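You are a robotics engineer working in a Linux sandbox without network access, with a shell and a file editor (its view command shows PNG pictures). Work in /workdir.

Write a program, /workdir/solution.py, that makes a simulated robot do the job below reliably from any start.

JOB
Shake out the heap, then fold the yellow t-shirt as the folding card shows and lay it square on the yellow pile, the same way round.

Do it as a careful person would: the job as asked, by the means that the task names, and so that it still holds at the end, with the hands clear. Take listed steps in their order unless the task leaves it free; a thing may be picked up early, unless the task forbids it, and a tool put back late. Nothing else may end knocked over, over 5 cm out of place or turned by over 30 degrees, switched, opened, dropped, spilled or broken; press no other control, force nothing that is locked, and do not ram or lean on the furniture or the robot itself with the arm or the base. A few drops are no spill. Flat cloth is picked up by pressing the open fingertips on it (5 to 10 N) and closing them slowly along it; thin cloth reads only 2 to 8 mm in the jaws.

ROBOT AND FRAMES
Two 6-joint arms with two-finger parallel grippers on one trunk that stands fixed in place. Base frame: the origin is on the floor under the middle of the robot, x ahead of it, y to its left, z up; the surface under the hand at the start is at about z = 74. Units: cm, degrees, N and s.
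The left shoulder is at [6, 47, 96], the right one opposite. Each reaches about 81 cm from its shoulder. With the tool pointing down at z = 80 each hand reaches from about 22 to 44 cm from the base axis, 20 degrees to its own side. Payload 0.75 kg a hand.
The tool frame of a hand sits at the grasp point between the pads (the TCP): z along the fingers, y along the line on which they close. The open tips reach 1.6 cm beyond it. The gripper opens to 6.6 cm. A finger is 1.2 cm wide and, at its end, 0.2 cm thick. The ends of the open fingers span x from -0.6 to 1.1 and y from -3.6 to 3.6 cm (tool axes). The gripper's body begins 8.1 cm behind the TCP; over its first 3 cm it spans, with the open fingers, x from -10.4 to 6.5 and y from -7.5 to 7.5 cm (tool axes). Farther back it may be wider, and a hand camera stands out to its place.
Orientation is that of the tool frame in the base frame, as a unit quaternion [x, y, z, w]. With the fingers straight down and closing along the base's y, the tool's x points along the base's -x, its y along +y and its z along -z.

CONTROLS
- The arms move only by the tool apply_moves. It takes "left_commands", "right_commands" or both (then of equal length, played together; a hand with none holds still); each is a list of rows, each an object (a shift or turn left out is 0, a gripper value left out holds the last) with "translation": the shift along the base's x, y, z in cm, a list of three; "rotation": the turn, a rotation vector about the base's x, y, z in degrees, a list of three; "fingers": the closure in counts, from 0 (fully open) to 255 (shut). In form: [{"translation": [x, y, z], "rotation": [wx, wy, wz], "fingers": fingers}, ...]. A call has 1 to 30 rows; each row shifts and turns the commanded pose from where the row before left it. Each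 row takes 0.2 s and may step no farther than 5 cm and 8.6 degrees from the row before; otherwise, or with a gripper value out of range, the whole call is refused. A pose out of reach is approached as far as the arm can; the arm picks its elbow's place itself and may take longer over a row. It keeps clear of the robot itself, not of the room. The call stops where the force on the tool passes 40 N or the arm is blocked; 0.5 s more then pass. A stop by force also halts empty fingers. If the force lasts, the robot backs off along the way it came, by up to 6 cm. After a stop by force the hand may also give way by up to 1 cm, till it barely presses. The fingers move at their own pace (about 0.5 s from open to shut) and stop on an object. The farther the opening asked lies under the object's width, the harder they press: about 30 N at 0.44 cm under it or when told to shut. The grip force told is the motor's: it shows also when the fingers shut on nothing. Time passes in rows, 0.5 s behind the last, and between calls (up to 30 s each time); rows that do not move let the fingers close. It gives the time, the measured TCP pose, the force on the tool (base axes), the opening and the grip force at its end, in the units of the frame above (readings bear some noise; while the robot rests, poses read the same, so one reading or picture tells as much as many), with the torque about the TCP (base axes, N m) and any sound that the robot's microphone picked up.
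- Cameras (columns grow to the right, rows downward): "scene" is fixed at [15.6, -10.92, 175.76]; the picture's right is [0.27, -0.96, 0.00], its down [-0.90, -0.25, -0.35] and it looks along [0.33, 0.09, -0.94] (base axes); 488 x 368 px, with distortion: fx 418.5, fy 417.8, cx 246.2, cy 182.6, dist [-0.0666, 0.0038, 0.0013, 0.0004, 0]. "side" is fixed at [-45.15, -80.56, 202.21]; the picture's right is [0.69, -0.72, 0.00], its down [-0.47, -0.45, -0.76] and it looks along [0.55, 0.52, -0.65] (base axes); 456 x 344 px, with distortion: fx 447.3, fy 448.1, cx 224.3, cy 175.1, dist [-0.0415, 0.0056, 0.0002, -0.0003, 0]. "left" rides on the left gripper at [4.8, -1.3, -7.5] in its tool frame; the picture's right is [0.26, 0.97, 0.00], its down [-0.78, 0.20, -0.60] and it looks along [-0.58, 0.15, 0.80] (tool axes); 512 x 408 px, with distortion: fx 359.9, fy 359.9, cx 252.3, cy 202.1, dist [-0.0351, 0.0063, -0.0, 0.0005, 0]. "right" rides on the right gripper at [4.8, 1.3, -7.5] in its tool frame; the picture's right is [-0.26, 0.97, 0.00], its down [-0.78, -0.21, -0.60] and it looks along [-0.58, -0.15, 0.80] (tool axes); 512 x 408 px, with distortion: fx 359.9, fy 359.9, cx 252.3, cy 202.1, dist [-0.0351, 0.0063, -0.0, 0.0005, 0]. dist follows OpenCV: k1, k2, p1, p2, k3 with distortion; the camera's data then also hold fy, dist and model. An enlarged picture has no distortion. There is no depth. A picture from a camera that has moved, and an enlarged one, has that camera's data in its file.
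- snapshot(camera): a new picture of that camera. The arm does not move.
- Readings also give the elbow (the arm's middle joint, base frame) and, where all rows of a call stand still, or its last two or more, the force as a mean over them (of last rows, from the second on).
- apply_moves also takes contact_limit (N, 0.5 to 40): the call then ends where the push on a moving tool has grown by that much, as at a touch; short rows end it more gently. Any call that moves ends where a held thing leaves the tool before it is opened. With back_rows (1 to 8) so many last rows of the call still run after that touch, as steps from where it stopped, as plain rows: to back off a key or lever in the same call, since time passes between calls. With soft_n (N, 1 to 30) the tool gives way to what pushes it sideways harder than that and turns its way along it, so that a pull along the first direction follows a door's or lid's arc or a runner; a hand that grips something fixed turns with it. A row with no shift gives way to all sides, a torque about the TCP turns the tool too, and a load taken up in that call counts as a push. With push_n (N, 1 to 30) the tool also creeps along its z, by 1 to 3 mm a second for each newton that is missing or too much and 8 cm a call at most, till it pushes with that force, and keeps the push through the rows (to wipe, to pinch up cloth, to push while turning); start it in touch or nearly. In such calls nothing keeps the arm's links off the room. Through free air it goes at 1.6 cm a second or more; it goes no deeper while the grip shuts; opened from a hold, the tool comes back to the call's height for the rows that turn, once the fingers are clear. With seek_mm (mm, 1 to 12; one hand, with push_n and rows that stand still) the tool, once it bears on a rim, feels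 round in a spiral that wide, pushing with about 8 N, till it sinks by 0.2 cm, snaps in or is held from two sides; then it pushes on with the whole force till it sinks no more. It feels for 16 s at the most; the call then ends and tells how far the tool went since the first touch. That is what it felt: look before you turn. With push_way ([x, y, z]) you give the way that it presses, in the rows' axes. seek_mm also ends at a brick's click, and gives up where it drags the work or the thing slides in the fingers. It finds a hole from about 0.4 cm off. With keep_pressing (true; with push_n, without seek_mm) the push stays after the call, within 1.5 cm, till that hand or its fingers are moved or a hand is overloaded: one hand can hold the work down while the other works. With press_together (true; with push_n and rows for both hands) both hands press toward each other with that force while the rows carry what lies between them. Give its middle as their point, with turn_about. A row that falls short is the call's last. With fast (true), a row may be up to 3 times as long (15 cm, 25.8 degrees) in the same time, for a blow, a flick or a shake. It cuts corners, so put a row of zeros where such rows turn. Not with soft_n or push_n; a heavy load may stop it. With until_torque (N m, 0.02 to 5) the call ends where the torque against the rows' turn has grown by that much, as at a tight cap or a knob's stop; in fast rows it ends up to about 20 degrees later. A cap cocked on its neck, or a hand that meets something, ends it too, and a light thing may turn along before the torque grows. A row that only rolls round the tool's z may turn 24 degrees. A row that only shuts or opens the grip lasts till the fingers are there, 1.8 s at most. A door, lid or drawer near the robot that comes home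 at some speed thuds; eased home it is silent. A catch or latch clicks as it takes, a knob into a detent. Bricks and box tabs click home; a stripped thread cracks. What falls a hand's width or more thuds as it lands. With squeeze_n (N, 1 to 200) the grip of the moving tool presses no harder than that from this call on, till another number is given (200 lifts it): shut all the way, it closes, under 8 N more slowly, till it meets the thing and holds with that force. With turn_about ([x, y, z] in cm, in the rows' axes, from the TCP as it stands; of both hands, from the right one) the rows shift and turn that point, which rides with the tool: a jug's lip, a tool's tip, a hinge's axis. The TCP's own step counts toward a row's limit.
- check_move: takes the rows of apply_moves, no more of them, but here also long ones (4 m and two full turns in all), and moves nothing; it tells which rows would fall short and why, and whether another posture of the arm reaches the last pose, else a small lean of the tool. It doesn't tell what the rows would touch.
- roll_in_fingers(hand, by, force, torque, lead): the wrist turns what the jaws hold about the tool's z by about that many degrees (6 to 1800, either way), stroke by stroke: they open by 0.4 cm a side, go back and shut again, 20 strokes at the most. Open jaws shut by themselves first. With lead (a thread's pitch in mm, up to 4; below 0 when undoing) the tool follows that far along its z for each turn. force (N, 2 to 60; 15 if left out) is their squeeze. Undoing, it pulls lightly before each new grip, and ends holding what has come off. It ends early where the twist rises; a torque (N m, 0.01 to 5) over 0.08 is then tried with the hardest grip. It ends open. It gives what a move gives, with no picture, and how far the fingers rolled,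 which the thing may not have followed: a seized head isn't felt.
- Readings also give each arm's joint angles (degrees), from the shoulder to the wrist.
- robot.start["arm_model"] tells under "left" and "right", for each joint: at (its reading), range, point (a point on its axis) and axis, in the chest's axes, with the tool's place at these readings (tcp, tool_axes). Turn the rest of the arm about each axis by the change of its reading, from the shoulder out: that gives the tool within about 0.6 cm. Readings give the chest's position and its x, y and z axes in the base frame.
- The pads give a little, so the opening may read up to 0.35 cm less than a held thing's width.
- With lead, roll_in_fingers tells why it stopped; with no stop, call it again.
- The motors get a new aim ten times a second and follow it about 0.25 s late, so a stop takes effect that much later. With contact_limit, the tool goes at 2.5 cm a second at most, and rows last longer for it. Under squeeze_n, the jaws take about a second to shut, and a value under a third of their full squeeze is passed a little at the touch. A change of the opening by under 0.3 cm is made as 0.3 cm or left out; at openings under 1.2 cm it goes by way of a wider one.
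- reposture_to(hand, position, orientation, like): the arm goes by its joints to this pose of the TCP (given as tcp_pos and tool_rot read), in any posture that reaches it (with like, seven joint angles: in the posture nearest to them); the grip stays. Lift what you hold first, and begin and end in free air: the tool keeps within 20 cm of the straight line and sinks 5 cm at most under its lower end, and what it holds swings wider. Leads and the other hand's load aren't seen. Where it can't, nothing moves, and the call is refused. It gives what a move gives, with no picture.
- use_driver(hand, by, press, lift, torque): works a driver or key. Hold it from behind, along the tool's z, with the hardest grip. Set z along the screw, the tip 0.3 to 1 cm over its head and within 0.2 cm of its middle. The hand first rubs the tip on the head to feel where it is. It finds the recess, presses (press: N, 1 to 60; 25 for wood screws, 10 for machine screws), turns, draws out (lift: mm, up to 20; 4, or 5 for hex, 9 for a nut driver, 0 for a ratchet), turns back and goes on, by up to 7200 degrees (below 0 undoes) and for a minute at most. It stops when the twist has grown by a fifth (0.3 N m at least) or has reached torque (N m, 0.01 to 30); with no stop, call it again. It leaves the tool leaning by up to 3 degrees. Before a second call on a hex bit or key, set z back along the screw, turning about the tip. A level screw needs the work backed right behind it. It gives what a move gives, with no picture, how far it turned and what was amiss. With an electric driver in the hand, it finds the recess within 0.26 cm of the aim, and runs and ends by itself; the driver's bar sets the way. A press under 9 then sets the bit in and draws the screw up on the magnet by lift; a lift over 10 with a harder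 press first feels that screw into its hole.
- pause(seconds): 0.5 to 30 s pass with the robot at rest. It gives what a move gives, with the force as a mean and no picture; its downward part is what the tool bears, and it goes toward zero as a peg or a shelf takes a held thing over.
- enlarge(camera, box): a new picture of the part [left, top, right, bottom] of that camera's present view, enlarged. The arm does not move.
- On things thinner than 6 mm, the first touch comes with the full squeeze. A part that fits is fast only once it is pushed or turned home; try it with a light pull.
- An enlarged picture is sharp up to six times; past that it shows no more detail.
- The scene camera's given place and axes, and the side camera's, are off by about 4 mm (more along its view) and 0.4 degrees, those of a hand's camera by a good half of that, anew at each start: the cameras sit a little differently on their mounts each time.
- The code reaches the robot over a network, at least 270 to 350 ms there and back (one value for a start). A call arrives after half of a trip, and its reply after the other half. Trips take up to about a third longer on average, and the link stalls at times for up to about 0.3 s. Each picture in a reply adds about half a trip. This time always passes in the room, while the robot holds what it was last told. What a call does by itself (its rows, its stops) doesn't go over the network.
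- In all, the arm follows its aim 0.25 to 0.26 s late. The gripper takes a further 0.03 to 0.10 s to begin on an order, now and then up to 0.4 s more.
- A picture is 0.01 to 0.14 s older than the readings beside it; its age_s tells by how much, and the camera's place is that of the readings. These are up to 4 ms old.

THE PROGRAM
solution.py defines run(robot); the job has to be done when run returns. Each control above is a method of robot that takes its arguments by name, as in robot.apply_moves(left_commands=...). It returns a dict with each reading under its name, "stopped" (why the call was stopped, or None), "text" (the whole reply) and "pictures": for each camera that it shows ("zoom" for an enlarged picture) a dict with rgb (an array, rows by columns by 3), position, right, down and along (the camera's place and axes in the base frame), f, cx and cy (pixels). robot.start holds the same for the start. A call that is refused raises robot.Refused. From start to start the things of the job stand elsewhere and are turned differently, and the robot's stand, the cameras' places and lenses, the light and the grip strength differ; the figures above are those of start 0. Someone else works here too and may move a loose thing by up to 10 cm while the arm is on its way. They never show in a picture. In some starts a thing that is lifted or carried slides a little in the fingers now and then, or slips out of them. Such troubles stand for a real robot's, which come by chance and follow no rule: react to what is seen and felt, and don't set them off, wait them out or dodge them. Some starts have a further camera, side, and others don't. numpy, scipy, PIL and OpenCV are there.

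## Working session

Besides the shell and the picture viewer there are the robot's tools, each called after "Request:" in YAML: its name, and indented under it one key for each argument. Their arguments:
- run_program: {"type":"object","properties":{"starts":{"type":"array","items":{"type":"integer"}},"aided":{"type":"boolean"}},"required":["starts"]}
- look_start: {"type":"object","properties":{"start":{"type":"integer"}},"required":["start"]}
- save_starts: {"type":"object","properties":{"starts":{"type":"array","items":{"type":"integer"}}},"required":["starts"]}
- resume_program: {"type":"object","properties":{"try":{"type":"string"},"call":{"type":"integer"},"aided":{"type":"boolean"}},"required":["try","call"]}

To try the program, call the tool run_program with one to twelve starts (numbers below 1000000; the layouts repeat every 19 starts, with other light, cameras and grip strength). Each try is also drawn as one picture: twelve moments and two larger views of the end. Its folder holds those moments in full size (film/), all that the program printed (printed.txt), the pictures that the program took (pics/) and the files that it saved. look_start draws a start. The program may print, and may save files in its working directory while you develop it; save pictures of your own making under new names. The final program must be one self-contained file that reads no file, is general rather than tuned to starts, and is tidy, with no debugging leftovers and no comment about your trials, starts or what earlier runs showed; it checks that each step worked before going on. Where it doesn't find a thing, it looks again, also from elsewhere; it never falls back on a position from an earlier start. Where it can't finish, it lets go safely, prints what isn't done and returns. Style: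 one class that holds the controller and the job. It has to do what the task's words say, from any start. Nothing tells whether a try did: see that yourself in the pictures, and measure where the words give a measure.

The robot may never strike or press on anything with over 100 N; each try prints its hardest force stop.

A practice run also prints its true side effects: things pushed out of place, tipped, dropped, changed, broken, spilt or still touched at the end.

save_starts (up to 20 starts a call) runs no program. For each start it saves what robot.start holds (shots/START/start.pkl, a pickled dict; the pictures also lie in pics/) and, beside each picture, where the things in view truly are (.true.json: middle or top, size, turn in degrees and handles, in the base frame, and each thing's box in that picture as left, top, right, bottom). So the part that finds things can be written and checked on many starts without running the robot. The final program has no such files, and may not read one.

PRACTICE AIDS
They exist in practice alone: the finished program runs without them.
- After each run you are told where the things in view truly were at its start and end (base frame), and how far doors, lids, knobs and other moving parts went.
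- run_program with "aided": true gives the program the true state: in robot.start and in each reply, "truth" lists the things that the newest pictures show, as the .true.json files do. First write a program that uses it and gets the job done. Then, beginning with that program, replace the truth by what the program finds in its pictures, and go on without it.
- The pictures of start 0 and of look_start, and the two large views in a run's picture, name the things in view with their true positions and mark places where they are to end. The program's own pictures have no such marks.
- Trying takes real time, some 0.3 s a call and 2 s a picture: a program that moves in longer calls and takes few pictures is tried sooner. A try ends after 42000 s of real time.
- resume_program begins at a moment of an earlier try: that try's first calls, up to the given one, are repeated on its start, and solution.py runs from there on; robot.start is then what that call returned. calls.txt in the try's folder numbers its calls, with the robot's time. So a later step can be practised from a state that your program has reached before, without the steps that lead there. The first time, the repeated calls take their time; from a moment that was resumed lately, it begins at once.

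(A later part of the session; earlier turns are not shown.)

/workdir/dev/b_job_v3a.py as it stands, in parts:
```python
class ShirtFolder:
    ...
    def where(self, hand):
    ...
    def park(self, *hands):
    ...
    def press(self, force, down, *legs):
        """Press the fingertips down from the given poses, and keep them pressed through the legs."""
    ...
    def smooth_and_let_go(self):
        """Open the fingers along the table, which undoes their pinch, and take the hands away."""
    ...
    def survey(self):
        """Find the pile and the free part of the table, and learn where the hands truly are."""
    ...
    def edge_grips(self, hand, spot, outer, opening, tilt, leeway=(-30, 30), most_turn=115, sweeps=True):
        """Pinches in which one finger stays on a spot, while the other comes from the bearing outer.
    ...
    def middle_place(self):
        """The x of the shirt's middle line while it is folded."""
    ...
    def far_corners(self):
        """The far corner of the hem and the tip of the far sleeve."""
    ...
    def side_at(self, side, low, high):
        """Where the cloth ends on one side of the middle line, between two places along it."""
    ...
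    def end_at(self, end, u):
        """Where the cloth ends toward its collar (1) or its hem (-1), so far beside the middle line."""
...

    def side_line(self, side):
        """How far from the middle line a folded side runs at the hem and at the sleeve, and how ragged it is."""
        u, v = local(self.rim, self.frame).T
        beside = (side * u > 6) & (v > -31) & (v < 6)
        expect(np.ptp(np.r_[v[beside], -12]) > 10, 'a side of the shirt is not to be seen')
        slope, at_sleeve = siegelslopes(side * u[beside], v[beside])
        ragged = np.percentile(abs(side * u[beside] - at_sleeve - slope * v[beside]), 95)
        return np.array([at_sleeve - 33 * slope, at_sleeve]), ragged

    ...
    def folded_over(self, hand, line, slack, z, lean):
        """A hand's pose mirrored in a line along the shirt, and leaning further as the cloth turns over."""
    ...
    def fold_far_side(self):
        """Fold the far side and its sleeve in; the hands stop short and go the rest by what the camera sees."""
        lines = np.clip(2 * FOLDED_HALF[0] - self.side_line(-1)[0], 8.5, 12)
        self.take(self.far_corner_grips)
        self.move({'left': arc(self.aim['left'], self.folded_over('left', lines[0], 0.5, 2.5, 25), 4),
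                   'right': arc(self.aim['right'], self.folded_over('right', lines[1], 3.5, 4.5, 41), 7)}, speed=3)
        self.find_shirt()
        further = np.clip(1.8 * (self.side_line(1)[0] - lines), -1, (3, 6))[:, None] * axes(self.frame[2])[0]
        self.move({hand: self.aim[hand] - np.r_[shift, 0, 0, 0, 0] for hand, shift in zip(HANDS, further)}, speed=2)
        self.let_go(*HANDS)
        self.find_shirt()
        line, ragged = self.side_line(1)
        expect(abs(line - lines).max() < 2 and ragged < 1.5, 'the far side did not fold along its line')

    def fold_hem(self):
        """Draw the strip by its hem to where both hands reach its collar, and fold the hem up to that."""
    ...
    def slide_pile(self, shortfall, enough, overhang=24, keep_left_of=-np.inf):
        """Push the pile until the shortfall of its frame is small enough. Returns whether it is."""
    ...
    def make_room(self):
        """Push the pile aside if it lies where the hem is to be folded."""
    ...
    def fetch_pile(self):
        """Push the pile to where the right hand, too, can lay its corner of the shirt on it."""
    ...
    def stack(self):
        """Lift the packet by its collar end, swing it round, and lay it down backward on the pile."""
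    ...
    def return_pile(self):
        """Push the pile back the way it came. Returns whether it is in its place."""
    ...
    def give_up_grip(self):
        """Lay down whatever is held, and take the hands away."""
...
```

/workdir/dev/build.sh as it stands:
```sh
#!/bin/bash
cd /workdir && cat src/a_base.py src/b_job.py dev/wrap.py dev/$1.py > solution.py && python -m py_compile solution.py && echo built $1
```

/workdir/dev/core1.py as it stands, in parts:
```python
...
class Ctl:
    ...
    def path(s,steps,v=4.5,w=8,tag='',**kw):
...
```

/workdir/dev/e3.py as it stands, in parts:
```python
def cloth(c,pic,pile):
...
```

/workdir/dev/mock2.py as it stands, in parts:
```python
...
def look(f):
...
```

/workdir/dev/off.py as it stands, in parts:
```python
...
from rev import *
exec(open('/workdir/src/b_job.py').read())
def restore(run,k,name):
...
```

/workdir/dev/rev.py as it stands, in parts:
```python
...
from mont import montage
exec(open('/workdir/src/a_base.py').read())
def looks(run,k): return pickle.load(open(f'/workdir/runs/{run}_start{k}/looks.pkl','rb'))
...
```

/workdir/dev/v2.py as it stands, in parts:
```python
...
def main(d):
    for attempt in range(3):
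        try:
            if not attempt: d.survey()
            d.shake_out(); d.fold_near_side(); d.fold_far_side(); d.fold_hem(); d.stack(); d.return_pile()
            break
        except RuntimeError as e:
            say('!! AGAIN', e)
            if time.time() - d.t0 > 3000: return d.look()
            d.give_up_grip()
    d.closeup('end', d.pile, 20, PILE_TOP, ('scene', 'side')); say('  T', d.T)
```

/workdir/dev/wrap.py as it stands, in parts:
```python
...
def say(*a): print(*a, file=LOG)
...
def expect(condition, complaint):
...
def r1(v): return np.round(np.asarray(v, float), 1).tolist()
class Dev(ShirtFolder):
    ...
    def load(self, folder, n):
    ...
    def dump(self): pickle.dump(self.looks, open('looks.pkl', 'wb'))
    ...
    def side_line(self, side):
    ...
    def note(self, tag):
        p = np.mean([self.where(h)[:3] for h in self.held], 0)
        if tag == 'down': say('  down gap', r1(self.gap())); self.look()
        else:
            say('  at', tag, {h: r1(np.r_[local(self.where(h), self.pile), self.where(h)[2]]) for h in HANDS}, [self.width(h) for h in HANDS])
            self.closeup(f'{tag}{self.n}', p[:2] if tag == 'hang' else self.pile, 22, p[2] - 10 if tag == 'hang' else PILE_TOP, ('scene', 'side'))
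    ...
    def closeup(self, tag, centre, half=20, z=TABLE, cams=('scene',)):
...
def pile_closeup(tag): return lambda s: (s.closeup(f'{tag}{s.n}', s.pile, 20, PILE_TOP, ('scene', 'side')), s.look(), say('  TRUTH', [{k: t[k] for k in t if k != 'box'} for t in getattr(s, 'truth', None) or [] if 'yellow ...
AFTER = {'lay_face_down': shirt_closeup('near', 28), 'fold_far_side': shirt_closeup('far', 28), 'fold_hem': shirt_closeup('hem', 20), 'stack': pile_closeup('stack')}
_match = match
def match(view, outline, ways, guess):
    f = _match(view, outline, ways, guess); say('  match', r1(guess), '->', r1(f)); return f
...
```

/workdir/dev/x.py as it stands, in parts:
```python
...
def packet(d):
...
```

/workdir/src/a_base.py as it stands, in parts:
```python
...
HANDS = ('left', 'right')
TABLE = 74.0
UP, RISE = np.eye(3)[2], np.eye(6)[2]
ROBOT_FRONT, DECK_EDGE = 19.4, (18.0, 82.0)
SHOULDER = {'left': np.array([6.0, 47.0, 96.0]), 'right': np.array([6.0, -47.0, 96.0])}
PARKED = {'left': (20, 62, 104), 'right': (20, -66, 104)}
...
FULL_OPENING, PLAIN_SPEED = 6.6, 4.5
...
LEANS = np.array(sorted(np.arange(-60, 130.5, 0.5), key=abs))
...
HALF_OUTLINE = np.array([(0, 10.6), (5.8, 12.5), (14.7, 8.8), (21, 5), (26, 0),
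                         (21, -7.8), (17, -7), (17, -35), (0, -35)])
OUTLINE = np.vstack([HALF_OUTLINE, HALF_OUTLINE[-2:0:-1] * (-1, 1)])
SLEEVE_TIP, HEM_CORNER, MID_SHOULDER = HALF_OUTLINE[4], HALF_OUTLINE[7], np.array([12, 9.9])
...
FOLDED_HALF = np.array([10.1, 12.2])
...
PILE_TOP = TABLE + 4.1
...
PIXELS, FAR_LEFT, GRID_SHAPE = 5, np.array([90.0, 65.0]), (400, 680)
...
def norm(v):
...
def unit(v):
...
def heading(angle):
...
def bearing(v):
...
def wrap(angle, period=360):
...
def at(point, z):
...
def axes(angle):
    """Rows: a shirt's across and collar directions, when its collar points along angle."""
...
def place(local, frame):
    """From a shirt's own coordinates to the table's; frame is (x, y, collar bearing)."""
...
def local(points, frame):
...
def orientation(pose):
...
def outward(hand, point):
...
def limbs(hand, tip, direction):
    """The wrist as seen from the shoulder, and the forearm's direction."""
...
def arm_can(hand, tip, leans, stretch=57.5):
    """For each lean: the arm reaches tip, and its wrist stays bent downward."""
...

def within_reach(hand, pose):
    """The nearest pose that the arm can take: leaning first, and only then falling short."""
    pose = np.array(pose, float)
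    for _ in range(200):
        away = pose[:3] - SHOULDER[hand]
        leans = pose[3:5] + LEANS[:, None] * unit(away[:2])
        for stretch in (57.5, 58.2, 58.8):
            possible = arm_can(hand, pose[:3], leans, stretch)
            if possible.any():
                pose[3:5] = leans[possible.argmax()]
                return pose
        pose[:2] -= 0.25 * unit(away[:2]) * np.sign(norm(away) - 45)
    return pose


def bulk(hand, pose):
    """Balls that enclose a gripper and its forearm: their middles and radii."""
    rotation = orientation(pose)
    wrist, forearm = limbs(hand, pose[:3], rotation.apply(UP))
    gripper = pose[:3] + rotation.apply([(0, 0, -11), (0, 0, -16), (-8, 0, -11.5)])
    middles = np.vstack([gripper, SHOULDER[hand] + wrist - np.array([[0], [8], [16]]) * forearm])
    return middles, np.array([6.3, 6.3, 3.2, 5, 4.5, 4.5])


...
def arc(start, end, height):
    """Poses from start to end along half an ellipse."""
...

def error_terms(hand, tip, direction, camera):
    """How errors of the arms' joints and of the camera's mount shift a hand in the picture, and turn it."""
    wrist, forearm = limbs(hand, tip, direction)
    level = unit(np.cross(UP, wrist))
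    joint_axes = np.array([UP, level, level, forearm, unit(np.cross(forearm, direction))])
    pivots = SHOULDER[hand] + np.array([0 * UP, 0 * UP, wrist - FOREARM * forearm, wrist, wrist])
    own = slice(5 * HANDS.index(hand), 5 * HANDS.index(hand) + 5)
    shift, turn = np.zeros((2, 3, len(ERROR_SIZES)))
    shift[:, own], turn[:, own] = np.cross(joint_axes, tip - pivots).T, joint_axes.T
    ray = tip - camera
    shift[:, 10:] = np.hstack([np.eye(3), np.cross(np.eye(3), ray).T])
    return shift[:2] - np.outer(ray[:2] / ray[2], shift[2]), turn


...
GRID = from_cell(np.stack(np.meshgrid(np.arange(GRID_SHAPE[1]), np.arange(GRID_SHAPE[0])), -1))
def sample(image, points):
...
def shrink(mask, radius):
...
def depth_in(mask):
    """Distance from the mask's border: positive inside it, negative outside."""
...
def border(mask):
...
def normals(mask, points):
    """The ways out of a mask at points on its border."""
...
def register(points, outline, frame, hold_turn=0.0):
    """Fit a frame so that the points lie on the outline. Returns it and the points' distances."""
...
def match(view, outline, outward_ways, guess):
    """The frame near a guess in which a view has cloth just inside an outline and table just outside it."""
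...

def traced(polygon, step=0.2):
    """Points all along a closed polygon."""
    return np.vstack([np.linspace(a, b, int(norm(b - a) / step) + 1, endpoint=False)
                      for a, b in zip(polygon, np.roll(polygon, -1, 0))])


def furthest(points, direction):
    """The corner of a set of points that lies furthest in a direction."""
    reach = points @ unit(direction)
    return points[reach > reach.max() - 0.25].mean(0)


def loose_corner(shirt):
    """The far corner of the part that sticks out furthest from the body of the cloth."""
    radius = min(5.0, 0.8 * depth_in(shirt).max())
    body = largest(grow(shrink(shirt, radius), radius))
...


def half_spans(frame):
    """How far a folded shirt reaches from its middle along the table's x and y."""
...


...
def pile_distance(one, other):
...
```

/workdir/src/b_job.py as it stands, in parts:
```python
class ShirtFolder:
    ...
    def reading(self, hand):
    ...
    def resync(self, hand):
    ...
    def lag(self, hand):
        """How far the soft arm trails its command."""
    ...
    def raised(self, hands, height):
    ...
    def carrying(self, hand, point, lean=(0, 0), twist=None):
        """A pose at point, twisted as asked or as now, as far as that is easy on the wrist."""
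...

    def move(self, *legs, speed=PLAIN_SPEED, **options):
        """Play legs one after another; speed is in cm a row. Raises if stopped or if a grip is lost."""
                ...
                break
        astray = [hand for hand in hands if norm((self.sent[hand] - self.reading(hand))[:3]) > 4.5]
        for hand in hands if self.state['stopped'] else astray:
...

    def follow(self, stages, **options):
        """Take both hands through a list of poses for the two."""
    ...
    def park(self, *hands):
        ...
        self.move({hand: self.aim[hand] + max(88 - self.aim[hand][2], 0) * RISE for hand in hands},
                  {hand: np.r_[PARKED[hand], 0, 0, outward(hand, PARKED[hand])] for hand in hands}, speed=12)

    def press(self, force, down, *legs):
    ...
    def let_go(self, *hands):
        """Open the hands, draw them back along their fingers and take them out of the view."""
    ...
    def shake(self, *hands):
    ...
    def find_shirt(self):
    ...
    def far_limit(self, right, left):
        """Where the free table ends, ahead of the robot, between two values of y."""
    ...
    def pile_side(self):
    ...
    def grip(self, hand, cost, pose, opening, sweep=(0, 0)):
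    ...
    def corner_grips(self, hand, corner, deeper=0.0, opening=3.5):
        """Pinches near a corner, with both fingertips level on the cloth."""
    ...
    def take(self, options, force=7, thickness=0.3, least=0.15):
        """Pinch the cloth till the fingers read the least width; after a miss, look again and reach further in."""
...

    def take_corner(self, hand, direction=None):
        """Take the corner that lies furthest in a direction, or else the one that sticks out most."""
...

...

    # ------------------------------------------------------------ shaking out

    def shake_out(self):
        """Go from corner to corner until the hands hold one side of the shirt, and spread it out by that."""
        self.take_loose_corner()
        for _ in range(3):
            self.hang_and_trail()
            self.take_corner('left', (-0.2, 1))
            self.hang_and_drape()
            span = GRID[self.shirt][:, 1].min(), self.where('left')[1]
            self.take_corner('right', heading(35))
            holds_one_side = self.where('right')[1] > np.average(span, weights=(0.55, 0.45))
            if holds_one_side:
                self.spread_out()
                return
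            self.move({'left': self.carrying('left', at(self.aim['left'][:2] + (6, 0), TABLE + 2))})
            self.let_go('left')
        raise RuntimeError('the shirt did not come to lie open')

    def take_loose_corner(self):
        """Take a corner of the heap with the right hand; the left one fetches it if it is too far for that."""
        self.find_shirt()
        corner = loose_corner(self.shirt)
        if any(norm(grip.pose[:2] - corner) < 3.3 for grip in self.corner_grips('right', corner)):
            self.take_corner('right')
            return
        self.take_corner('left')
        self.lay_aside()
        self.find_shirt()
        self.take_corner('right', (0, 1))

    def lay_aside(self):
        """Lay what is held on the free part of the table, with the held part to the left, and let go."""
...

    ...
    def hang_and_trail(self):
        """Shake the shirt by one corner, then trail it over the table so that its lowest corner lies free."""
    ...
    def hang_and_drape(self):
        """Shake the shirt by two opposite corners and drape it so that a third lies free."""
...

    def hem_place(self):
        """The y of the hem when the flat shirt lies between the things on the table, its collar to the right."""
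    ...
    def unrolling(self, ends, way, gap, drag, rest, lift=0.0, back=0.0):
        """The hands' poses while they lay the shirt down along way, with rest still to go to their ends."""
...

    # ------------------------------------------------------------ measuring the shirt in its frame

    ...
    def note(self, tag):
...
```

```bash
cd /workdir; cat > tmp/a.py <<'E'
import sys; sys.path.insert(0,'/workdir/dev')
from rev import *
rows=pickle.load(open('tmp/sl.pkl','rb'))
best={}
for r in rows:
    k=r[:3]
    if k not in best or r[3]<best[k][3]: best[k]=r
for r in sorted((r for r in best.values() if 'drape' in r[2] and r[3]<0.6),key=lambda r:(r[0],r[3])):
    L=[L for L in looks(r[0],r[1]) if L['name']==r[2]][0]
    if 'left' not in L['held']: continue
    h=L['held']['left'][:2]; fr=np.r_[r[5]-SLEEVE_TIP*(r[4],1)@axes(r[6]),r[6]]
    oc=np.array(L['T']['own_corners'])[:,:2]
    print(r[0],r[1],round(r[3],2),r[4],r[6],np.round(local(h,fr)),round(norm(h-r[5])),'held',norm(oc-h).argmin(),round(norm(oc-h).min()),'tip',norm(oc-r[5]).argmin(),end=' | ')
E
python tmp/a.py
```

```text
012 8 0.16 1 312.0 [ 15. -30.] 32 held 1 1 tip 2 | 012 1 0.21 1 316.0 [ 23. -27.] 27 held 0 1 tip 3 | 012 5 0.22 1 312.0 [ 17. -27.] 28 held 0 1 tip 3 | 012 1 0.22 1 316.0 [ 19. -28.] 29 held 1 3 tip 2 | 012 1 0.23 1 316.0 [ 20. -29.] 29 held 0 2 tip 3 | 012 17 0.23 1 312.0 [ 18. -29.] 30 held 0 1 tip 3 | 012 3 0.26 1 304.0 [ 17. -29.] 30 held 0 1 tip 3 | 012 3 0.26 1 316.0 [ 19. -28.] 29 held 1 1 tip 2 | 012 1 0.26 1 312.0 [ 17. -26.] 28 held 1 2 tip 2 | 012 14 0.26 1 316.0 [ 20. -28.] 29 held 1 1 tip 2 | 012 9 0.27 1 316.0 [ 18. -27.] 28 held 1 1 tip 2 | 012 14 0.27 1 316.0 [ 16. -29.] 31 held 1 1 tip 2 | 012 26 0.28 1 312.0 [ 18. -27.] 29 held 0 3 tip 3 | 012 17 0.28 1 304.0 [ 20. -28.]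 28 held 0 1 tip 3 | 012 14 0.28 1 308.0 [ 20. -28.] 29 held 0 2 tip 3 | 012 0 0.29 1 312.0 [ 19. -29.] 30 held 0 2 tip 3 | 012 14 0.3 1 320.0 [ 20. -22.] 23 held 0 3 tip 3 | 012 3 0.31 1 316.0 [ 19. -28.] 29 held 1 1 tip 2 | 012 8 0.31 1 308.0 [ 20. -28.] 29 held 0 1 tip 3 | 012 9 0.31 1 316.0 [ 22. -26.] 26 held 0 2 tip 3 | 012 2 0.32 1 304.0 [ 19. -28.] 29 held 0 2 tip 3 | 012 2 0.32 1 312.0 [ 17. -29.] 31 held 1 2 tip 2 | 012 17 0.33 1 316.0 [ 19. -30.] 31 held 1 2 tip 2 | 012 17 0.38 1 312.0 [ 18. -26.] 27 held 1 1 tip 2 | 012 11 0.39 1 312.0 [ 17. -30.] 31 held 1 2 tip 2 | 012 3 0.42 1 312.0 [ 17. -26.] 27 held 0 2 tip 3 | 012 11 0.49 1 304.0 [ 21. -27.] 28 held 0 3 tip 3 | 013 3 0.19 1 308.0 [ 21. -28.] 28 held 0 2 tip 3 | 013 5 0.22 1 312.0 [ 18. -26.] 27 held 0 1 tip 3 | 013 15 0.22 1 316.0 [ 18. -23.] 24 held 0 0 tip 3 | 013 15 0.24 1 312.0 [ 19. -28.] 29 held 0 2 tip 3 | 013 9 0.26 1 308.0 [ 21. -27.] 28 held 0 2 tip 3 | 013 2 0.26 1 308.0 [ 19. -29.] 30 held 0 2 tip 3 | 013 11 0.28 1 304.0 [ 20. -27.] 28 held 0 2 tip 3 | 013 17 0.3 1 304.0 [ 20. -29.] 29 held 0 2 tip 3 | 013 8 0.35 1 308.0 [ 19. -28.] 29 held 0 2 tip 3 | 013 0 0.35 1 316.0 [ 21. -28.] 29 held 0 2 tip 3 | 013 6 0.4 1 308.0 [ 16. -30.] 32 held 0 2 tip 3 | 013 1 0.4 1 328.0 [ 18. -21.] 22 held 3 3 tip 0 | 013 26 0.55 1 316.0 [ 21. -23.] 23 held 0 2 tip 3 | 039 11 0.19 -1 40.0 [22.  6.] 48 held 2 1 tip 3 | 039 2 0.21 -1 40.0 [18.  6.] 44 held 3 1 tip 2 | 039 8 0.24 1 304.0 [ 19. -28.] 29 held 0 2 tip 3 | 039 26 0.25 -1 32.0 [20. 10.] 47 held 2 0 tip 3 | 039 16 0.26 1 308.0 [ 17. -30.] 31 held 0 2 tip 3 | 039 2 0.28 1 304.0 [ 19. -30.] 30 held 0 2 tip 3 | 039 1 0.28 1 316.0 [ 20. -28.] 29 held 0 1 tip 3 | 039 17 0.29 1 304.0 [ 18. -29.] 31 held 0 1 tip 3 | 039 3 0.29 1 308.0 [ 20. -26.] 27 held 0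 1 tip 3 | 039 9 0.29 1 308.0 [ 21. -29.] 29 held 0 2 tip 3 | 039 11 0.3 1 308.0 [ 22. -27.] 28 held 0 3 tip 3 | 039 12 0.3 1 308.0 [ 16. -30.] 32 held 0 1 tip 3 | 039 6 0.33 1 308.0 [ 19. -29.] 30 held 0 3 tip 3 | 039 5 0.36 1 308.0 [ 18. -27.] 28 held 0 0 tip 3 | 039 11 0.5 -1 80.0 [-1. 26.] 37 held 3 2 tip 0 | 
```

```bash
cd /workdir; cp src/a_base.py dev/a_base_v3a.py; cat > dev/_e.py <<'E'
import re
def sub(path, old, new):
    s = open(path).read(); assert s.count(old) == 1, (s.count(old), old); open(path, 'w').write(s.replace(old, new))
def between(path, start, end, new):
    s = open(path).read(); assert s.count(start) == 1, (s.count(start), start); i = s.index(start); j = s.index(end, i + 1)
    open(path, 'w').write(s[:i] + new + s[j:])
A, B, W = '/workdir/src/a_base.py', '/workdir/src/b_job.py', '/workdir/dev/wrap.py'
E
cat > tmp/e.py <<'E'
exec(open('/workdir/dev/_e.py').read())
sub(A, "HALF_OUTLINE[-2:0:-1] * (-1, 1)])", "HALF_OUTLINE[-2::-1] * (-1, 1)])")
between(A, "def traced(", "def furthest(", '''def traced(corners, step=0.2):
    """Points all along the line through some corners."""
    return np.vstack([np.linspace(a, b, int(norm(b - a) / step) + 1, endpoint=False) for a, b in zip(corners, corners[1:])])


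''')
sub(A, "def loose_corner(shirt):", '''def find_sleeve(shirt):
    """A sleeve that lies flat: its tip, its side of the shirt and the collar's bearing; or None."""
    depth, tips, angles = depth_in(shirt), GRID[border(shirt)][::3], np.arange(0, 360, 4.0)
    shape = traced(np.vstack([HALF_OUTLINE[1:7], (17, -13)]), 1.0)[3:] - SLEEVE_TIP
    best, least = None, 0.49
    for side in (1, -1):
        turns = np.array([axes(angle) * [[side], [1]] for angle in angles])
        misfit = np.minimum(abs(sample(depth, tips[:, None, None] + shape @ turns)), 2.5).mean(-1)
        misfit += sample(depth, tips[:, None] + (-8, 1) @ turns) < 2
        if misfit.min() < least:
            tip, turn = np.unravel_index(misfit.argmin(), misfit.shape)
            corner = furthest(GRID[shirt & (norm(GRID - tips[tip]) < 4)], turns[turn, 0])
            best, least = SimpleNamespace(tip=corner, side=side, collar=angles[turn]), misfit.min()
    return best


def loose_corner(shirt):''')
sub(A, '''    """The far corner of the part that sticks out furthest from the body of the cloth."""
''', '''    """A sleeve's tip, or else the far corner of the part that sticks out furthest from the body of the cloth."""
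    sleeve = find_sleeve(shirt)
    if sleeve:
        return sleeve.tip
''')
between(A, "def within_reach(", "def bulk(", '''def wrist_turn(hand, pose):
    """The angle of an arm's last joint."""
    rotation, roughly = orientation(pose), pose[5] - outward(hand, pose)
    direction = rotation.apply(UP)
    x, y, _ = rotation.inv().apply(np.cross(limbs(hand, pose[:3], direction)[1], direction))
    return roughly + wrap(bearing((y, -x)) - roughly)


def within_reach(hand, pose):
    """The nearest pose that the arm can take: leaning first, and only then falling short."""
    pose = np.array(pose, float)
    for _ in range(200):
        away = pose[:3] - SHOULDER[hand]
        leans = pose[3:5] + LEANS[:, None] * unit(away[:2])
        for stretch in (57.5, 58.2, 58.8):
            possible = arm_can(hand, pose[:3], leans, stretch)
            if possible.any():
                pose[3:5] = leans[possible.argmax()]
                turn = wrist_turn(hand, pose)
                pose[5] += np.clip(turn, -168, 168) - turn
                return pose
        pose[:2] -= 0.25 * unit(away[:2]) * np.sign(norm(away) - 45)
    return pose


''')
sub(A, "def error_terms(", '''def trailing(length, height, friction=0.7):
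    """How far behind a hand the end of a cloth lies, when the hand draws it over the table at that height."""
    middle = length + friction * height
    lying = middle - np.sqrt(middle ** 2 - length ** 2 + height ** 2)
    tension = friction * lying + 1e-6
    return lying + tension * np.arcsinh((length - lying) / tension)


def error_terms(''')
E
python tmp/e.py; cat > tmp/a.py <<'E'
import sys,re; sys.path.insert(0,'/workdir/dev')
from rev import *
out=[]
for k in (2,9,16):
    for l in open(f'runs/039_start{k}/log.txt'):
        m=re.match(r'\s+([lr]) (\[.*?\]) err.* q (\[.*\])',l)
        if m:
            h='left' if m[1]=='l' else 'right'; p=np.array(eval(m[2])); q=eval(m[3])[-1]
            out.append((h=='left',wrist_turn(h,p),q))
o=np.array(out)
for s,sign in((1,-1),(0,1)):
    a=o[o[:,0]==s]
    for sg in (1,-1): print(s,sg,np.percentile(abs(a[:,1]*sg-a[:,2]),[50,90,100]).round(1))
print([round(trailing(33,z),1) for z in (33,32,30,25,20,15,8,4,0)])
E
python tmp/a.py
```

```text
1 1 [0.8 2.  4.1]
1 -1 [ 97.4 249.9 298.1]
0 1 [ 30.7 214.6 349.5]
0 -1 [1.5 3.8 6.8]
[np.float64(0.0), np.float64(2.7), np.float64(6.7), np.float64(14.3), np.float64(20.3), np.float64(25.2), np.float64(30.2), np.float64(32.1), np.float64(33.0)]
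```

```bash
cd /workdir; cat > tmp/e.py <<'E'
exec(open('/workdir/dev/_e.py').read())
# --- park and move
sub(B, "    def move(self, *legs, speed=PLAIN_SPEED, **options):", "    def move(self, *legs, speed=PLAIN_SPEED, leeway=4.5, **options):")
sub(B, "self.reading(hand))[:3]) > 4.5]", "self.reading(hand))[:3]) > leeway]")
sub(B, '''outward(hand, PARKED[hand])] for hand in hands}, speed=12)
''', '''outward(hand, PARKED[hand])] for hand in hands}, speed=12, leeway=15)
        for hand in hands:
            if norm(self.lag(hand)) > 1.3:
                self.resync(hand)
''')
# --- corners
between(B, "    def take_corner(", "    # ------------------------------------------------------------ shaking out", '''    def take_corner(self, hand, find):
        """Take the corner that a function finds in the shirt's outline."""
        self.take(lambda deeper: {hand: self.corner_grips(hand, find(self.shirt), deeper)}, force=6)

''')
between(B, "    def shake_out(", "    def lay_aside(", '''    def shake_out(self):
        """Go from corner to corner until the hands hold one side of the shirt, and spread it out by that."""
        self.take_loose_corner()
        for _ in range(4):
            self.hang_and_trail()
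            self.take_corner('left', lambda shirt: furthest(GRID[shirt], (-0.2, 1)))
            self.hang_and_drape()
            sleeve = find_sleeve(self.shirt)
            self.take_corner('right', free_corner)
            if sleeve and sleeve.side > 0 and abs(wrap(sleeve.collar + 48)) < 25:
                self.spread_out()
                return
            self.move({'left': self.carrying('left', at(self.aim['left'][:2] + (6, 0), TABLE + 2))})
            self.let_go('left')
        raise RuntimeError('the shirt did not come to lie open')

    def take_loose_corner(self):
        """Take a corner of the heap with the right hand; the left one fetches it if it is too far for that."""
        self.find_shirt()
        corner = loose_corner(self.shirt)
        if any(norm(grip.pose[:2] - corner) < 3.3 for grip in self.corner_grips('right', corner)):
            self.take_corner('right', loose_corner)
            return
        self.take_corner('left', loose_corner)
        self.lay_aside()
        self.find_shirt()
        self.take_corner('right', lambda shirt: furthest(GRID[shirt], (0, 1)))

''')
sub(A, "def half_spans(", '''def free_corner(shirt):
    """The corner that lies free when the shirt is draped from two others."""
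    sleeve = find_sleeve(shirt)
    return sleeve.tip if sleeve else furthest(GRID[shirt], heading(35))


def half_spans(''')
between(B, "    def hem_place(", "    # ------------------------------------------------------------ measuring the shirt", '''    def unrolling(self, held, gap, clear):
        """Set the frame in which the shirt is to lie, and give the poses that hang it up and trail it there.

        held tells where in the shirt each hand grips it; clear is how high it first hangs over the table.
        """
        hem = max(self.right_limit + 48.5, min(self.pile_side() - 6, 6))
        self.frame = np.array([max(38, self.edge + 11.3), hem + HEM_CORNER[1], -90.0])
        side, y = place((HEM_CORNER[0], held['left'][1]), self.frame)
        spare = np.clip(min(66, self.far_limit(y - 14, y + 4) - 2) - side, 0, self.SPARE)
        stages = []
        for over, share in [(9 + clear, 0), (9, 0), *((0, share) for share in np.linspace(0, 1, 16) ** 1.6)]:
            points = {}
            for hand, (u, _) in held.items():
                length = HEM_CORNER[0] + u
                height = length + share * (3.5 - length)
                points[hand] = np.array([side + spare * (1 - share) - trailing(length, height, self.MU), y, TABLE + 1.7 + height + over])
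            left, right = within_reach('left', np.r_[points['left'], 0, 0, 0])[:3], points['right']
            right += (1.2 * min(over, 9), -gap, 0) + max(ROBOT_FRONT + 1.8 - right[0], 0) * np.array([1, 0, 1])
            right[1] = left[1] - np.sqrt(max(gap ** 2 - (right - left)[0] ** 2 - (right - left)[2] ** 2, 400))
            stages.append({'left': self.carrying('left', left), 'right': self.carrying('right', right)})
        return stages

    SPARE, MU, SHAKE, SIDEWAYS, INSET = 7, 0.7, False, False, 1.6

    def spread_out(self):
        """Shake the shirt by a sleeve and a hem corner, and unroll it on the table toward the robot."""
        self.aim['left'][5] -= 0
        stages = self.unrolling({'left': (15.5, -33), 'right': (24, 0)}, 32, 5)
        y = stages[0]['left'][1]
        hanging = {'left': self.carrying('left', (47, y, 128), twist=self.aim['left'][5] - 110),
                   'right': self.carrying('right', (47, y - 31, 137))}
        self.move({**self.raised(HANDS, 5), 'speed': 3}, hanging, speed=7)
        self.shake(*HANDS)
        stages = self.unrolling({'left': (15.5, -33), 'right': (24, 0)}, 32, 5)
        self.move(stages[0], {'rows': 2}, speed=4)
        self.note('hung')
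        self.follow(stages[1:] + [{hand: pose - 3 * RISE for hand, pose in stages[-1].items()}], speed=4)
        self.let_go(*HANDS)
        self.find_shirt()

''')
E
sed -n '/def unrolling/,/def spread_out/p' src/b_job.py | head -20; grep -A14 '== spread_out' runs/039_start16/log.txt | cut -c1-170
```

```text
    def unrolling(self, ends, way, gap, drag, rest, lift=0.0, back=0.0):
        """The hands' poses while they lay the shirt down along way, with rest still to go to their ends."""
        points = {}
        for hand in HANDS:
            hanging = max(rest + way @ (ends[hand] - ends['right']), 0)
            points[hand] = at(ends[hand] - way * (hanging + drag * min(rest / 22, 1) - back), TABLE + 1.7 + hanging + lift)
        left, right = points['left'], points['right']
        left[0] = min(left[0], 61, self.far_limit(ends['left'][1] - 14, ends['left'][1] + 4) - 3)
        right += max(ROBOT_FRONT + 1.5 - right[0], 0) * np.array([1, 0, 1.5])
        left, right = (within_reach(hand, np.r_[points[hand], 0, 0, 0])[:3] for hand in HANDS)
        right[1] = left[1] - np.sqrt(max(gap ** 2 - (right - left)[0] ** 2 - (right - left)[2] ** 2, 400))
        return {'left': self.carrying('left', left), 'right': self.carrying('right', right)}

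    def spread_out(self):
== spread_out call 71 wall 1908 t 140.0
[72] spread_out 13r wall 1994 t 143.5  left joints allow a turn about the tool's z of: [50.0, -290.0] | right joints allow a turn about the tool's z of: [170.0, -170.0]
     l [51.5, 3.7, 129.0, 50.5, -48.6, -162.6] err [0.7, -1.2, -2.1] F [0.1, 0.0, -1.8] w 0.22 q [44, 20, 0, 41, 1, 49, -119]
     r [48.8, -25.7, 136.6, 55.2, 29.9, 26.9] err [0.9, 0.6, -1.1] F [-0.2, -0.6, -1.5] w 0.29 q [26, 1, 0, 46, 2, 69, 0]
[73] spread_out 12r wall 2061 t 146.8  left joints allow a turn about the tool's z of: [50.0, -290.0] | right joints allow a turn about the tool's z of: [170.0, -170.0]
     l [51.8, 3.9, 129.4, 51.2, -49.4, -162.9] err [0.9, -1.1, -1.7] F [2.9, -3.8, 2.4] w 0.22 q [43, 20, 0, 41, 2, 48, -120]
     r [48.7, -25.8, 137.2, 55.7, 30.4, 27.1] err [0.8, 0.4, -0.5] F [2.5, 1.3, 1.8] w 0.29 q [26, 2, 0, 45, 3, 69, -1]
[74] spread_out 9r wall 2116 t 149.5  left joints allow a turn about the tool's z of: [50.0, -300.0] | right joints allow a turn about the tool's z of: [190.0, -160.0]
     l [61.0, 2.4, 122.8, 60.8, -50.1, -163.1] err [0.2, -0.6, -0.3] F [0.1, -0.3, 0.3] w 0.22 q [39, 31, 0, 42, 1, 28, -125]
     r [72.2, -25.9, 128.5, 81.2, 29.5, 27.5] err [0.5, 0.5, -1.2] F [-3.9, -1.2, -2.8] w 0.29 q [18, 28, 0, 43, 7, 22, -14]
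[75] spread_out 23r wall 2249 t 155.2  left joints allow a turn about the tool's z of: [70.0, -270.0] | right joints allow a turn about the tool's z of: [140.0, -200.0]
     l [26.5, 7.4, 75.1, -1.7, 2.1, -162.5] err [0.0, 0.3, -0.6] F [1.6, -3.4, -0.3] w 0.21 q [62, 37, 0, 94, 2, 52, -102]
     r [20.9, -24.1, 81.8, -0.1, 0.6, 26.2] err [0.0, -0.3, 0.2] F [0.9, 1.7, -1.5] w 0.29 q [58, 2, 0, 136, 0, 40, 32]
[76] spread_out 6r wall 2297 t 157.4  left joints allow a turn about the tool's z of: [70.0, -270.0] | right joints allow a turn about the tool's z of: [140.0, -200.0]
     l [26.4, 7.6, 84.2, -2.3, 3.0, -162.7] err [-0.1, 0.5, -1.0] F [0.2, 0.0, -1.2] w 3.21 q [62, 28, 0, 91, 2, 66, -102]
```

```bash
cd /workdir; python - <<'E'
s=open('tmp/e.py').read()
i=s.index('between(B, "    def hem_place("')
s=s[:i]+r'''between(B, "    def hem_place(", "    # ------------------------------------------------------------ measuring the shirt", """    def stretched(self, left, right, gap):
        \"\"\"Poses at two points, with the right one shifted along y so that they are gap apart.\"\"\"
        left, right = within_reach('left', np.r_[left, 0, 0, 0])[:3], np.array(right, float)
        right[1] = left[1] - np.sqrt(max(gap ** 2 - (right - left)[0] ** 2 - (right - left)[2] ** 2, 400))
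        return {'left': self.carrying('left', left), 'right': self.carrying('right', right)}

    def choose_frame(self):
        \"\"\"Decide where the flat shirt is to lie: between the things on the table, with its collar to the right.\"\"\"
        hem = max(self.right_limit + 48.5, min(self.pile_side() - 6, 6))
        self.frame = np.array([max(38, self.edge + 11.3), hem + HEM_CORNER[1], -90.0])
        return hem - 2.3

    def unroll(self, places, gap):
        \"\"\"Hang the shirt up and trail it, taut, onto its frame. places tells how far from its middle it is held.\"\"\"
        y, side = self.choose_frame(), self.frame[0] + HEM_CORNER[0]
        spare = np.clip(min(66, self.far_limit(y - 14, y + 4) - 2) - side, 0, self.SPARE)

        def stage(share, over=0):
            lengths = HEM_CORNER[0] + np.array(places)
            heights = lengths + share * (3.5 - lengths)
            x = side + spare * (1 - share) - trailing(lengths, heights, self.MU) + (0, 1.2 * min(over, 9))
            short = np.maximum(ROBOT_FRONT + 1.8 - x, 0)
            return self.stretched(*np.column_stack([x + short, (y, y), TABLE + 1.7 + heights + over + short]), gap)

        self.move({**self.raised(HANDS, 5), 'speed': 3}, stage(0, 13), {'rows': 2}, speed=6)
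        self.note('hung')
        self.follow([stage(0, 9)] + [stage(share) for share in np.linspace(0, 1, 16) ** 1.6], speed=4)

    SPARE, MU, SHAKE, SIDEWAYS, INSET = 7, 0.7, False, False, 1.6

    def spread_out(self):
        \"\"\"Shake the shirt by a sleeve and a hem corner, and unroll it on the table toward the robot.\"\"\"
        hanging = self.stretched((50, self.choose_frame(), 130), (48, 0, 138), 32)
        hanging['left'] = self.carrying('left', hanging['left'][:3], twist=hanging['left'][5] - 110)
        self.move({**self.raised(HANDS, 5), 'speed': 3}, hanging, speed=7)
        self.shake(*HANDS)
        self.unroll((15.5, 24), 32)
        self.move(self.raised(HANDS, -3))
        self.let_go(*HANDS)
        self.find_shirt()

""")
between(B, "    def lay_face_down(", "    def folded_over(", """    def print_shows(self):
        return (self.view.purple & shrink(self.shirt, 2)).sum() > 0.6 * PIXELS ** 2

    def lay_face_down(self):
        \"\"\"Turn the shirt over until it lies flat and face down. Its near side folds in as it comes down.\"\"\"
        face_up = self.print_shows()
        for _ in range(5):
            self.turn_over()
            face_up = not face_up or self.print_shows()
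            if self.lies_ready() and not face_up:
                return
        raise RuntimeError('the shirt did not come to lie flat')

    def far_side_spots(self):
        \"\"\"Points of the rim beside the far corner of the hem, and on the far shoulder.\"\"\"
        (corner, tip), own = self.far_corners(), local(GRID[border(self.shirt)], self.frame)
        ring = own[abs(norm(own - corner) - self.INSET) < 0.2]
        sleeve = self.rim[norm(local(self.rim, self.frame) - tip) < 19]
        expect(len(ring) and len(sleeve) > 50 and self.shirt.sum() > 750 * PIXELS ** 2, 'the shirt does not lie open')
        frame, misfit = register(sleeve, traced(OUTLINE), np.r_[place(tip - SLEEVE_TIP, self.frame), self.frame[2]])
        shoulder = self.rim[norm(self.rim - place(MID_SHOULDER, frame)).argmin()]
        hem = place(furthest(ring, (1, 1) if self.SIDEWAYS else (-1, -1)), self.frame)
        expect(norm(tip - SLEEVE_TIP) < 14 and abs(frame[2] - self.frame[2]) < 30 and np.median(misfit) < 1.2
               and 39 < norm(hem - shoulder) + 2 * self.SIDEWAYS < 50, 'the shirt does not lie open')
        return np.array([hem, shoulder])

    def far_side_grips(self, deeper):
        spots = self.far_side_spots()
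        along = unit(spots[0] - spots[1])
        ways = unit(normals(self.shirt, spots) + (heading(bearing(along) - 90 * self.SIDEWAYS), -along))
        return {hand: self.edge_grips(hand, spot - (inside + deeper) * way, bearing(way), inside + 1.55 + deeper, 5)
                for hand, spot, way, inside in zip(HANDS, spots, ways, (2.4, 2.0))}

    TAUT = 41.6

    def turn_over(self):
        \"\"\"Lift the far side by its hem and its shoulder, and unroll the shirt toward the robot.

        The side by which it is held, with its sleeve, is folded in at the end.
        \"\"\"
        self.take(self.far_side_grips)
        places, gap = (14.6 if self.SIDEWAYS else 15.2, 11.7), np.clip(self.TAUT + 0.5 * self.SIDEWAYS, self.gap() - 0.3, self.gap() + 4)
        if self.SHAKE:
            self.move({**self.raised(HANDS, 5), 'speed': 3}, self.stretched((50, self.choose_frame(), 129), (50, 0, 125.5), gap), speed=7)
            self.shake(*HANDS)
        self.unroll(places, gap)
        ends = self.stretched(*((self.frame[0] + u - 20.9, self.aim['left'][1], TABLE + 1.7) for u in places), gap)
        self.move({hand: arc(self.aim[hand], ends[hand], 1.8) for hand in HANDS}, speed=3)
        self.note('down')
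        self.smooth_and_let_go()
        self.find_shirt()

    def lies_ready(self):
        \"\"\"Whether the shirt lies flat and with its near side in; if so, fit the frame to it.\"\"\"
        frame = self.frame
        for _ in range(2):
            u, v = local(self.rim, frame).T
            frame, _ = register(self.rim[(u > -6) & ((u < 15) | (v < -10))], traced(OUTLINE), frame)
        own = local(self.rim, frame)
        misfit = cKDTree(traced(OUTLINE)).query(own[own[:, 0] > -6])[0]
        corners = sample(depth_in(self.shirt), place([HEM_CORNER, SLEEVE_TIP], frame))
        self.misfit = np.r_[np.percentile(misfit, [50, 80, 92, 100]), corners], frame
        if np.percentile(misfit, 92) > self.MISFIT or corners.min() < -2.2 or abs(frame[2] - self.frame[2]) > 10:
            return False
        self.frame = frame
        line, ragged = self.side_line(-1)
        return abs(line - FOLDED_HALF[0]).max() < 2 and ragged < 1.4

    MISFIT = 1.3

    def far_corner_grips(self, deeper):
        \"\"\"Pinches that close across the shirt, at the far corner of the hem and at the tip of the far sleeve.\"\"\"
        corner, tip = self.far_corners()
        side = self.side_at(1, corner[1] + 1, corner[1] + 2)
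        spot = side - 2.4 - deeper, self.end_at(-1, side - 1.5) + 1.8 + deeper / 2
        grips = {hand: [grip for grip in self.corner_grips(hand, place(point, self.frame), deeper / 2)
                        if abs(wrap(grip.pose[5] - self.frame[2], 180)) < 36] for hand, point in zip(HANDS, (corner, tip))}
        if not deeper:
            grips['left'] = list(self.edge_grips('left', place(spot, self.frame), self.frame[2] + 90, 3.9, 4)) or grips['left']
        return grips

""")
sub(B, "self.folded_over('left', lines[0], 0.5, 2.5, 25)", "self.folded_over('left', lines[0], 1.8, 2.5, 25)")
sub(B, "np.clip(1.8 * (self.side_line(1)[0] - lines), -1, (3, 6))", "np.clip((2.2, 2.7) * (self.side_line(1)[0] - lines), -1, (4.5, 7))")
sub(B, "needed = (self.middle_place(), -11.5)", "needed = (max(39.3, self.edge + 11.3), -11.5)")
sub(B, "shoulders - 4.8 - short), self.frame)", "shoulders - self.SHORT - short), self.frame)")
sub(B, "abs((width, collar - fold) - 2 * FOLDED_HALF).max() < 2.3", "abs(np.array([width, collar - fold]) - (20.2, 25.7)).max() < 2.3")
# --- pile
sub(B, "for share, gap in ((0, 3), (0, 0.6),", "for share, gap in ((0, 2.4), (0, 0.6),")
sub(B, "        if heading(way)[0] < -0.7 and", "        if spots[0][0] < ROBOT_FRONT + 3 or heading(way)[0] < -0.7 and")
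sub(B, "if low[0] > self.edge - 2.5 and", "if low[0] > max(self.edge - 2.5, 24.6) and")
# --- stacking
sub(B, "collar - 6) - 0.25", "collar - 6) + self.MIDDLE")
sub(B, """        self.take(lambda deeper: {hand: self.edge_grips(hand, place((u, shoulders - 4.8 - deeper / 2), self.frame),
                                                        self.frame[2] + outer, 6.4, tilt, (-12, 12), 66)
                                  for hand, (u, outer, tilt) in corners.items()}, force=10, thickness=2, least=self.WHOLE)
""", """
        def grips(deeper, hand):
            u, outer, tilt = corners[hand]
            spot = place((u, shoulders - self.BITE - deeper / 2), self.frame)
            return (list(self.edge_grips(hand, spot, self.frame[2] + outer, 6.4, tilt, (-12, 12), 66))
                    or self.edge_grips(hand, spot, self.frame[2] + outer, 6.4, tilt / 2, (-24, 24), 80))

        self.take(lambda deeper: {hand: grips(deeper, hand) for hand in HANDS}, force=10, thickness=2, least=self.WHOLE)
""")
sub(B, "        grips = {hand: np.r_[self.where(hand)[:3], self.aim[hand][3:]] for hand in HANDS}\n        return SimpleNamespace(frame=frame, grips=grips,", "        held = {hand: np.r_[self.where(hand)[:3], self.aim[hand][3:]] for hand in HANDS}\n        return SimpleNamespace(frame=frame, grips=held,")
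sub(B, "for grip in grips.values()]))\n\n    WHOLE, WIDER, LAND, ONWARD = 0.45, -0.8, 0.1, 0.0", "for grip in held.values()]))\n\n    WHOLE, WIDER, LAND, ONWARD, SHORT, BITE, MIDDLE = 0.45, -0.8, -0.5, 0.0, 6.1, 5.6, 0.1")
sub(B, "place((0, self.LAND - packet.length / 2), self.pile), first[2] + wrap(self.pile[2] + 270 - first[2]) - 90]", "place((-0.25, self.LAND - packet.length / 2), self.pile), first[2] + wrap(self.pile[2] + 272 - first[2]) - 90]")
sub(B, """        places = self.pile_was[::-1]
        for goal in places:
            self.slide_pile(partial(pile_distance, goal), 2.2 if goal is places[-1] else 3.5, 0)
""", """        places = self.pile_was[::-1]
        for goal in places:
            if pile_distance(places[-1], self.pile) > 3.6:
                self.slide_pile(partial(pile_distance, goal), 2.2 if goal is places[-1] else 3.5, 0)
""")
'''
open('tmp/e.py','w').write(s)
E
python tmp/e.py && grep -n "middle_place\|hem_place\|heading(35)" src/*.py dev/wrap.py; cat dev/mock2.py
```

```text
src/a_base.py:477:    return sleeve.tip if sleeve else furthest(GRID[shirt], heading(35))
"""Dry run with drawn cloth: catches plain errors in the motion code."""
import sys,os,pickle,numpy as np,cv2
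sys.path.insert(0,'/workdir/dev'); from mock import Mock; from geo import load_pic
k=int(sys.argv[1]); d=f'/workdir/tmp/mock/start{k}'; os.makedirs(d,exist_ok=True); os.chdir(d)
sys.path.insert(0,'/workdir'); import solution as S
class M(Mock):
    def __init__(s,k):
        super().__init__(k); s.base=load_pic(f'/workdir/runs/008_start{k}/pics/002_scene.png'); s.r['text']=''; s.r['stopped']=None
    def snapshot(s,camera): return {'pictures':{camera:s.base if camera=='scene' else s.start['pictures'][camera]},'stopped':None,'text':''}
m=M(k)
def fill(poly):
    im=np.zeros(S.GRID_SHAPE,np.uint8); cv2.fillPoly(im,[S.to_cell(poly).round().astype(np.int32)],1); return im>0
look0=S.ShirtFolder.look; st={'far':0,'hem':0}
def look(f):
    keep=f.pile; look0(f); ph=f.phase; poly=None
    if keep is not None: f.pile=keep
    if ph=='hang_and_trail':
        r=f.where('right')[:2]; poly=r+np.array([(5,0),(8,30),(0,48),(-8,30),(-5,0)])
    elif ph=='hang_and_drape':
        l=f.where('left')[:2]; poly=l+np.array([(0,0),(30,-14),(8,-48),(0,-48)])
    elif ph=='spread_out': poly=S.place(S.OUTLINE,f.frame)
    elif ph=='turn_over': poly=S.place(np.maximum(S.OUTLINE,(-10.1,-99)),f.frame); f.view.purple[:]=False
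    elif ph=='fold_far_side': poly=S.place(np.clip(S.OUTLINE,(-10.1,-99),(10.1,99)),f.frame)
    elif ph=='fold_hem':
        if f.held and f.aim['left'][2]>84: poly=S.place(np.clip(S.OUTLINE,(-10.1,-20),(10.1,99))-(0,18),f.frame); f.view.yellow[:]=False
        else: poly=S.place(np.clip(S.OUTLINE,(-10.1,-12),(10.1,99)),f.frame)
    elif ph in('make_room','fetch_pile','return_pile','stack'): f.shirt,f.rim=st['shirt']
    if poly is not None: f.shirt=fill(poly); f.rim=S.GRID[S.border(f.shirt)]; st['shirt']=f.shirt,f.rim
S.ShirtFolder.look=look
S.ShirtFolder.width=lambda f,h: max(f.state[h+'_gripper_width'],.6)
S.run(m)
```

```bash
cd /workdir; cat > tmp/e.py <<'E'
exec(open('/workdir/dev/_e.py').read())
sub(B, "        for _ in range(5):\n            self.turn_over()", "        for _ in range(self.FLIPS + face_up):\n            self.turn_over()")
sub(B, "    TAUT = 41.6", "    TAUT, FLIPS = 41.6, 4")
between(W, "    def lies_ready(self):", "    def side_line(", '''    flips, MINFLIPS = 0, 0
    def spread_out(self): self.flips = 0; super().spread_out()
    def lies_ready(self):
        self.flips += 1
        ok = super().lies_ready(); self.looks[-1]['frame'] = self.misfit[1].copy(); self.dump()
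        say('  ready', ok, 'flip', self.flips, 'area', int(self.shirt.sum() / 25), 'purple', r1((self.view.purple & shrink(self.shirt, 2)).sum() / 25), 'misfit', r1(self.misfit[0]), r1(self.misfit[1]), 'truth', r1(local(self.T['own_corners'], self.misfit[1])) if self.T else '')
        return ok and (self.flips >= self.MINFLIPS or time.time() - self.t0 > 3700)
''')
sub(W, "        if tag == 'down': say('  down gap', r1(self.gap())); self.look()\n", "        if tag == 'down': say('  down gap', r1(self.gap()), {h: r1(local(self.where(h), self.frame)) for h in HANDS})\n        elif tag == 'hung': self.closeup(f'hung{self.n}', p[:2], 32, p[2] - 20, ('side',)); self.look(); say('  hung', {h: r1(self.where(h)[:3]) for h in HANDS}, self.T and self.T['own_corners'])\n")
sub(W, "_match = match\n", '''_find_sleeve = find_sleeve
def find_sleeve(shirt):
    t = time.process_time(); s = _find_sleeve(shirt); say('  sleeve', s and (r1(s.tip), s.side, s.collar), round(time.process_time() - t, 2)); return s
_match = match
''')
sub('/workdir/dev/mock2.py', "poly=l+np.array([(0,0),(30,-14),(8,-48),(0,-48)])", "poly=l+(S.OUTLINE-(19,-28))@S.axes(312)")
E
python tmp/e.py; cat > dev/v3.py <<'E'

WALL = 6600
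SOFT = ('did not fold',)
STARTS = [12, 1, 2, 3, 5, 6, 8, 9, 11, 16, 17, 4]
def variant(start):
    i = STARTS.index(start) if start in STARTS else 0
    return dict([dict(), dict(MU=0.15), dict(SIDEWAYS=True), dict(SHAKE=True)][i % 4], MINFLIPS=4 if i in (0, 1, 2, 3, 4, 6) else 0, FLIPS=6)
def pat(d):
    for u in (8, -8):
        p = place((u, -9.8), d.pile); hand = 'left'
        pose = within_reach(hand, np.r_[p, PILE_TOP + 6, 0, 0, d.pile[2]])
        d.move({hand: pose + 8 * RISE, 'opening': 2.5, 'speed': 10}, {}, {hand: pose})
        d.press(6, {hand: d.aim[hand] + d.lag(hand) - 1.5 * RISE}, {'rows': 7})
        d.move(d.raised([hand], 10))
    d.park('left'); pile_closeup('pat')(d)
def main(d):
    for attempt in range(3):
        try:
            if not attempt: d.survey()
            d.shake_out(); d.lay_face_down(); d.fold_far_side(); d.make_room(); d.fold_hem(); d.fetch_pile(); d.stack(); pat(d); d.return_pile()
            break
        except RuntimeError as e:
            say('!! AGAIN', e)
            if time.time() - d.t0 > 4300: return d.look()
            d.give_up_grip()
    pile_closeup('end')(d)
E
dev/build.sh v3; for k in 0 1 2 3 8 9; do timeout 250 python dev/mock2.py $k >/dev/null 2>tmp/err$k.txt & [ $((k%2)) = 1 ] && wait; done; wait; for k in 0 1 2 3 8 9; do echo "-- $k"; tail -3 tmp/err$k.txt; grep -E '!!|== end|sleeve|Error' tmp/mock/start$k/log.txt | cut -c1-160| head; done
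```

```text
built v3
-- 0
  sleeve None 0.05
  sleeve None 0.05
  sleeve ([52.2, -8.2], 1, np.float64(312.0)) 0.09
  sleeve ([52.2, -8.2], 1, np.float64(312.0)) 0.09
== end call 231 wall 16 t 338.4
-- 1
  sleeve None 0.05
  sleeve None 0.05
  sleeve ([52.2, -9.6], 1, np.float64(312.0)) 0.1
  sleeve ([52.2, -9.6], 1, np.float64(312.0)) 0.09
== end call 242 wall 17 t 361.5
-- 2
    d=json.load(open(path[:-4]+'.json')); d['rgb']=cv2.imread(path)[:,:,::-1].copy(); return d
                ~~~~^^^^^^^^^^^^^^^^^^^
FileNotFoundError: [Errno 2] No such file or directory: '/workdir/runs/008_start2/pics/002_scene.json'
-- 3
  sleeve None 0.05
  sleeve None 0.05
  sleeve ([12.3, -42.9], -1, np.float64(312.0)) 0.1
  sleeve ([12.3, -42.9], -1, np.float64(312.0)) 0.09
!! EXPECT a part of the shirt is out of reach
!! AGAIN a part of the shirt is out of reach
  sleeve None 0.06
  sleeve None 0.05
  sleeve ([50.8, -8.2], 1, np.float64(312.0)) 0.09
  sleeve ([50.8, -8.2], 1, np.float64(312.0)) 0.09
-- 8
    d=json.load(open(path[:-4]+'.json')); d['rgb']=cv2.imread(path)[:,:,::-1].copy(); return d
                ~~~~^^^^^^^^^^^^^^^^^^^
FileNotFoundError: [Errno 2] No such file or directory: '/workdir/runs/008_start8/pics/002_scene.json'
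-- 9
  sleeve None 0.05
  sleeve None 0.05
  sleeve ([56.2, -12.0], 1, np.float64(312.0)) 0.1
  sleeve ([56.2, -12.0], 1, np.float64(312.0)) 0.09
== end call 225 wall 14 t 335.7
```

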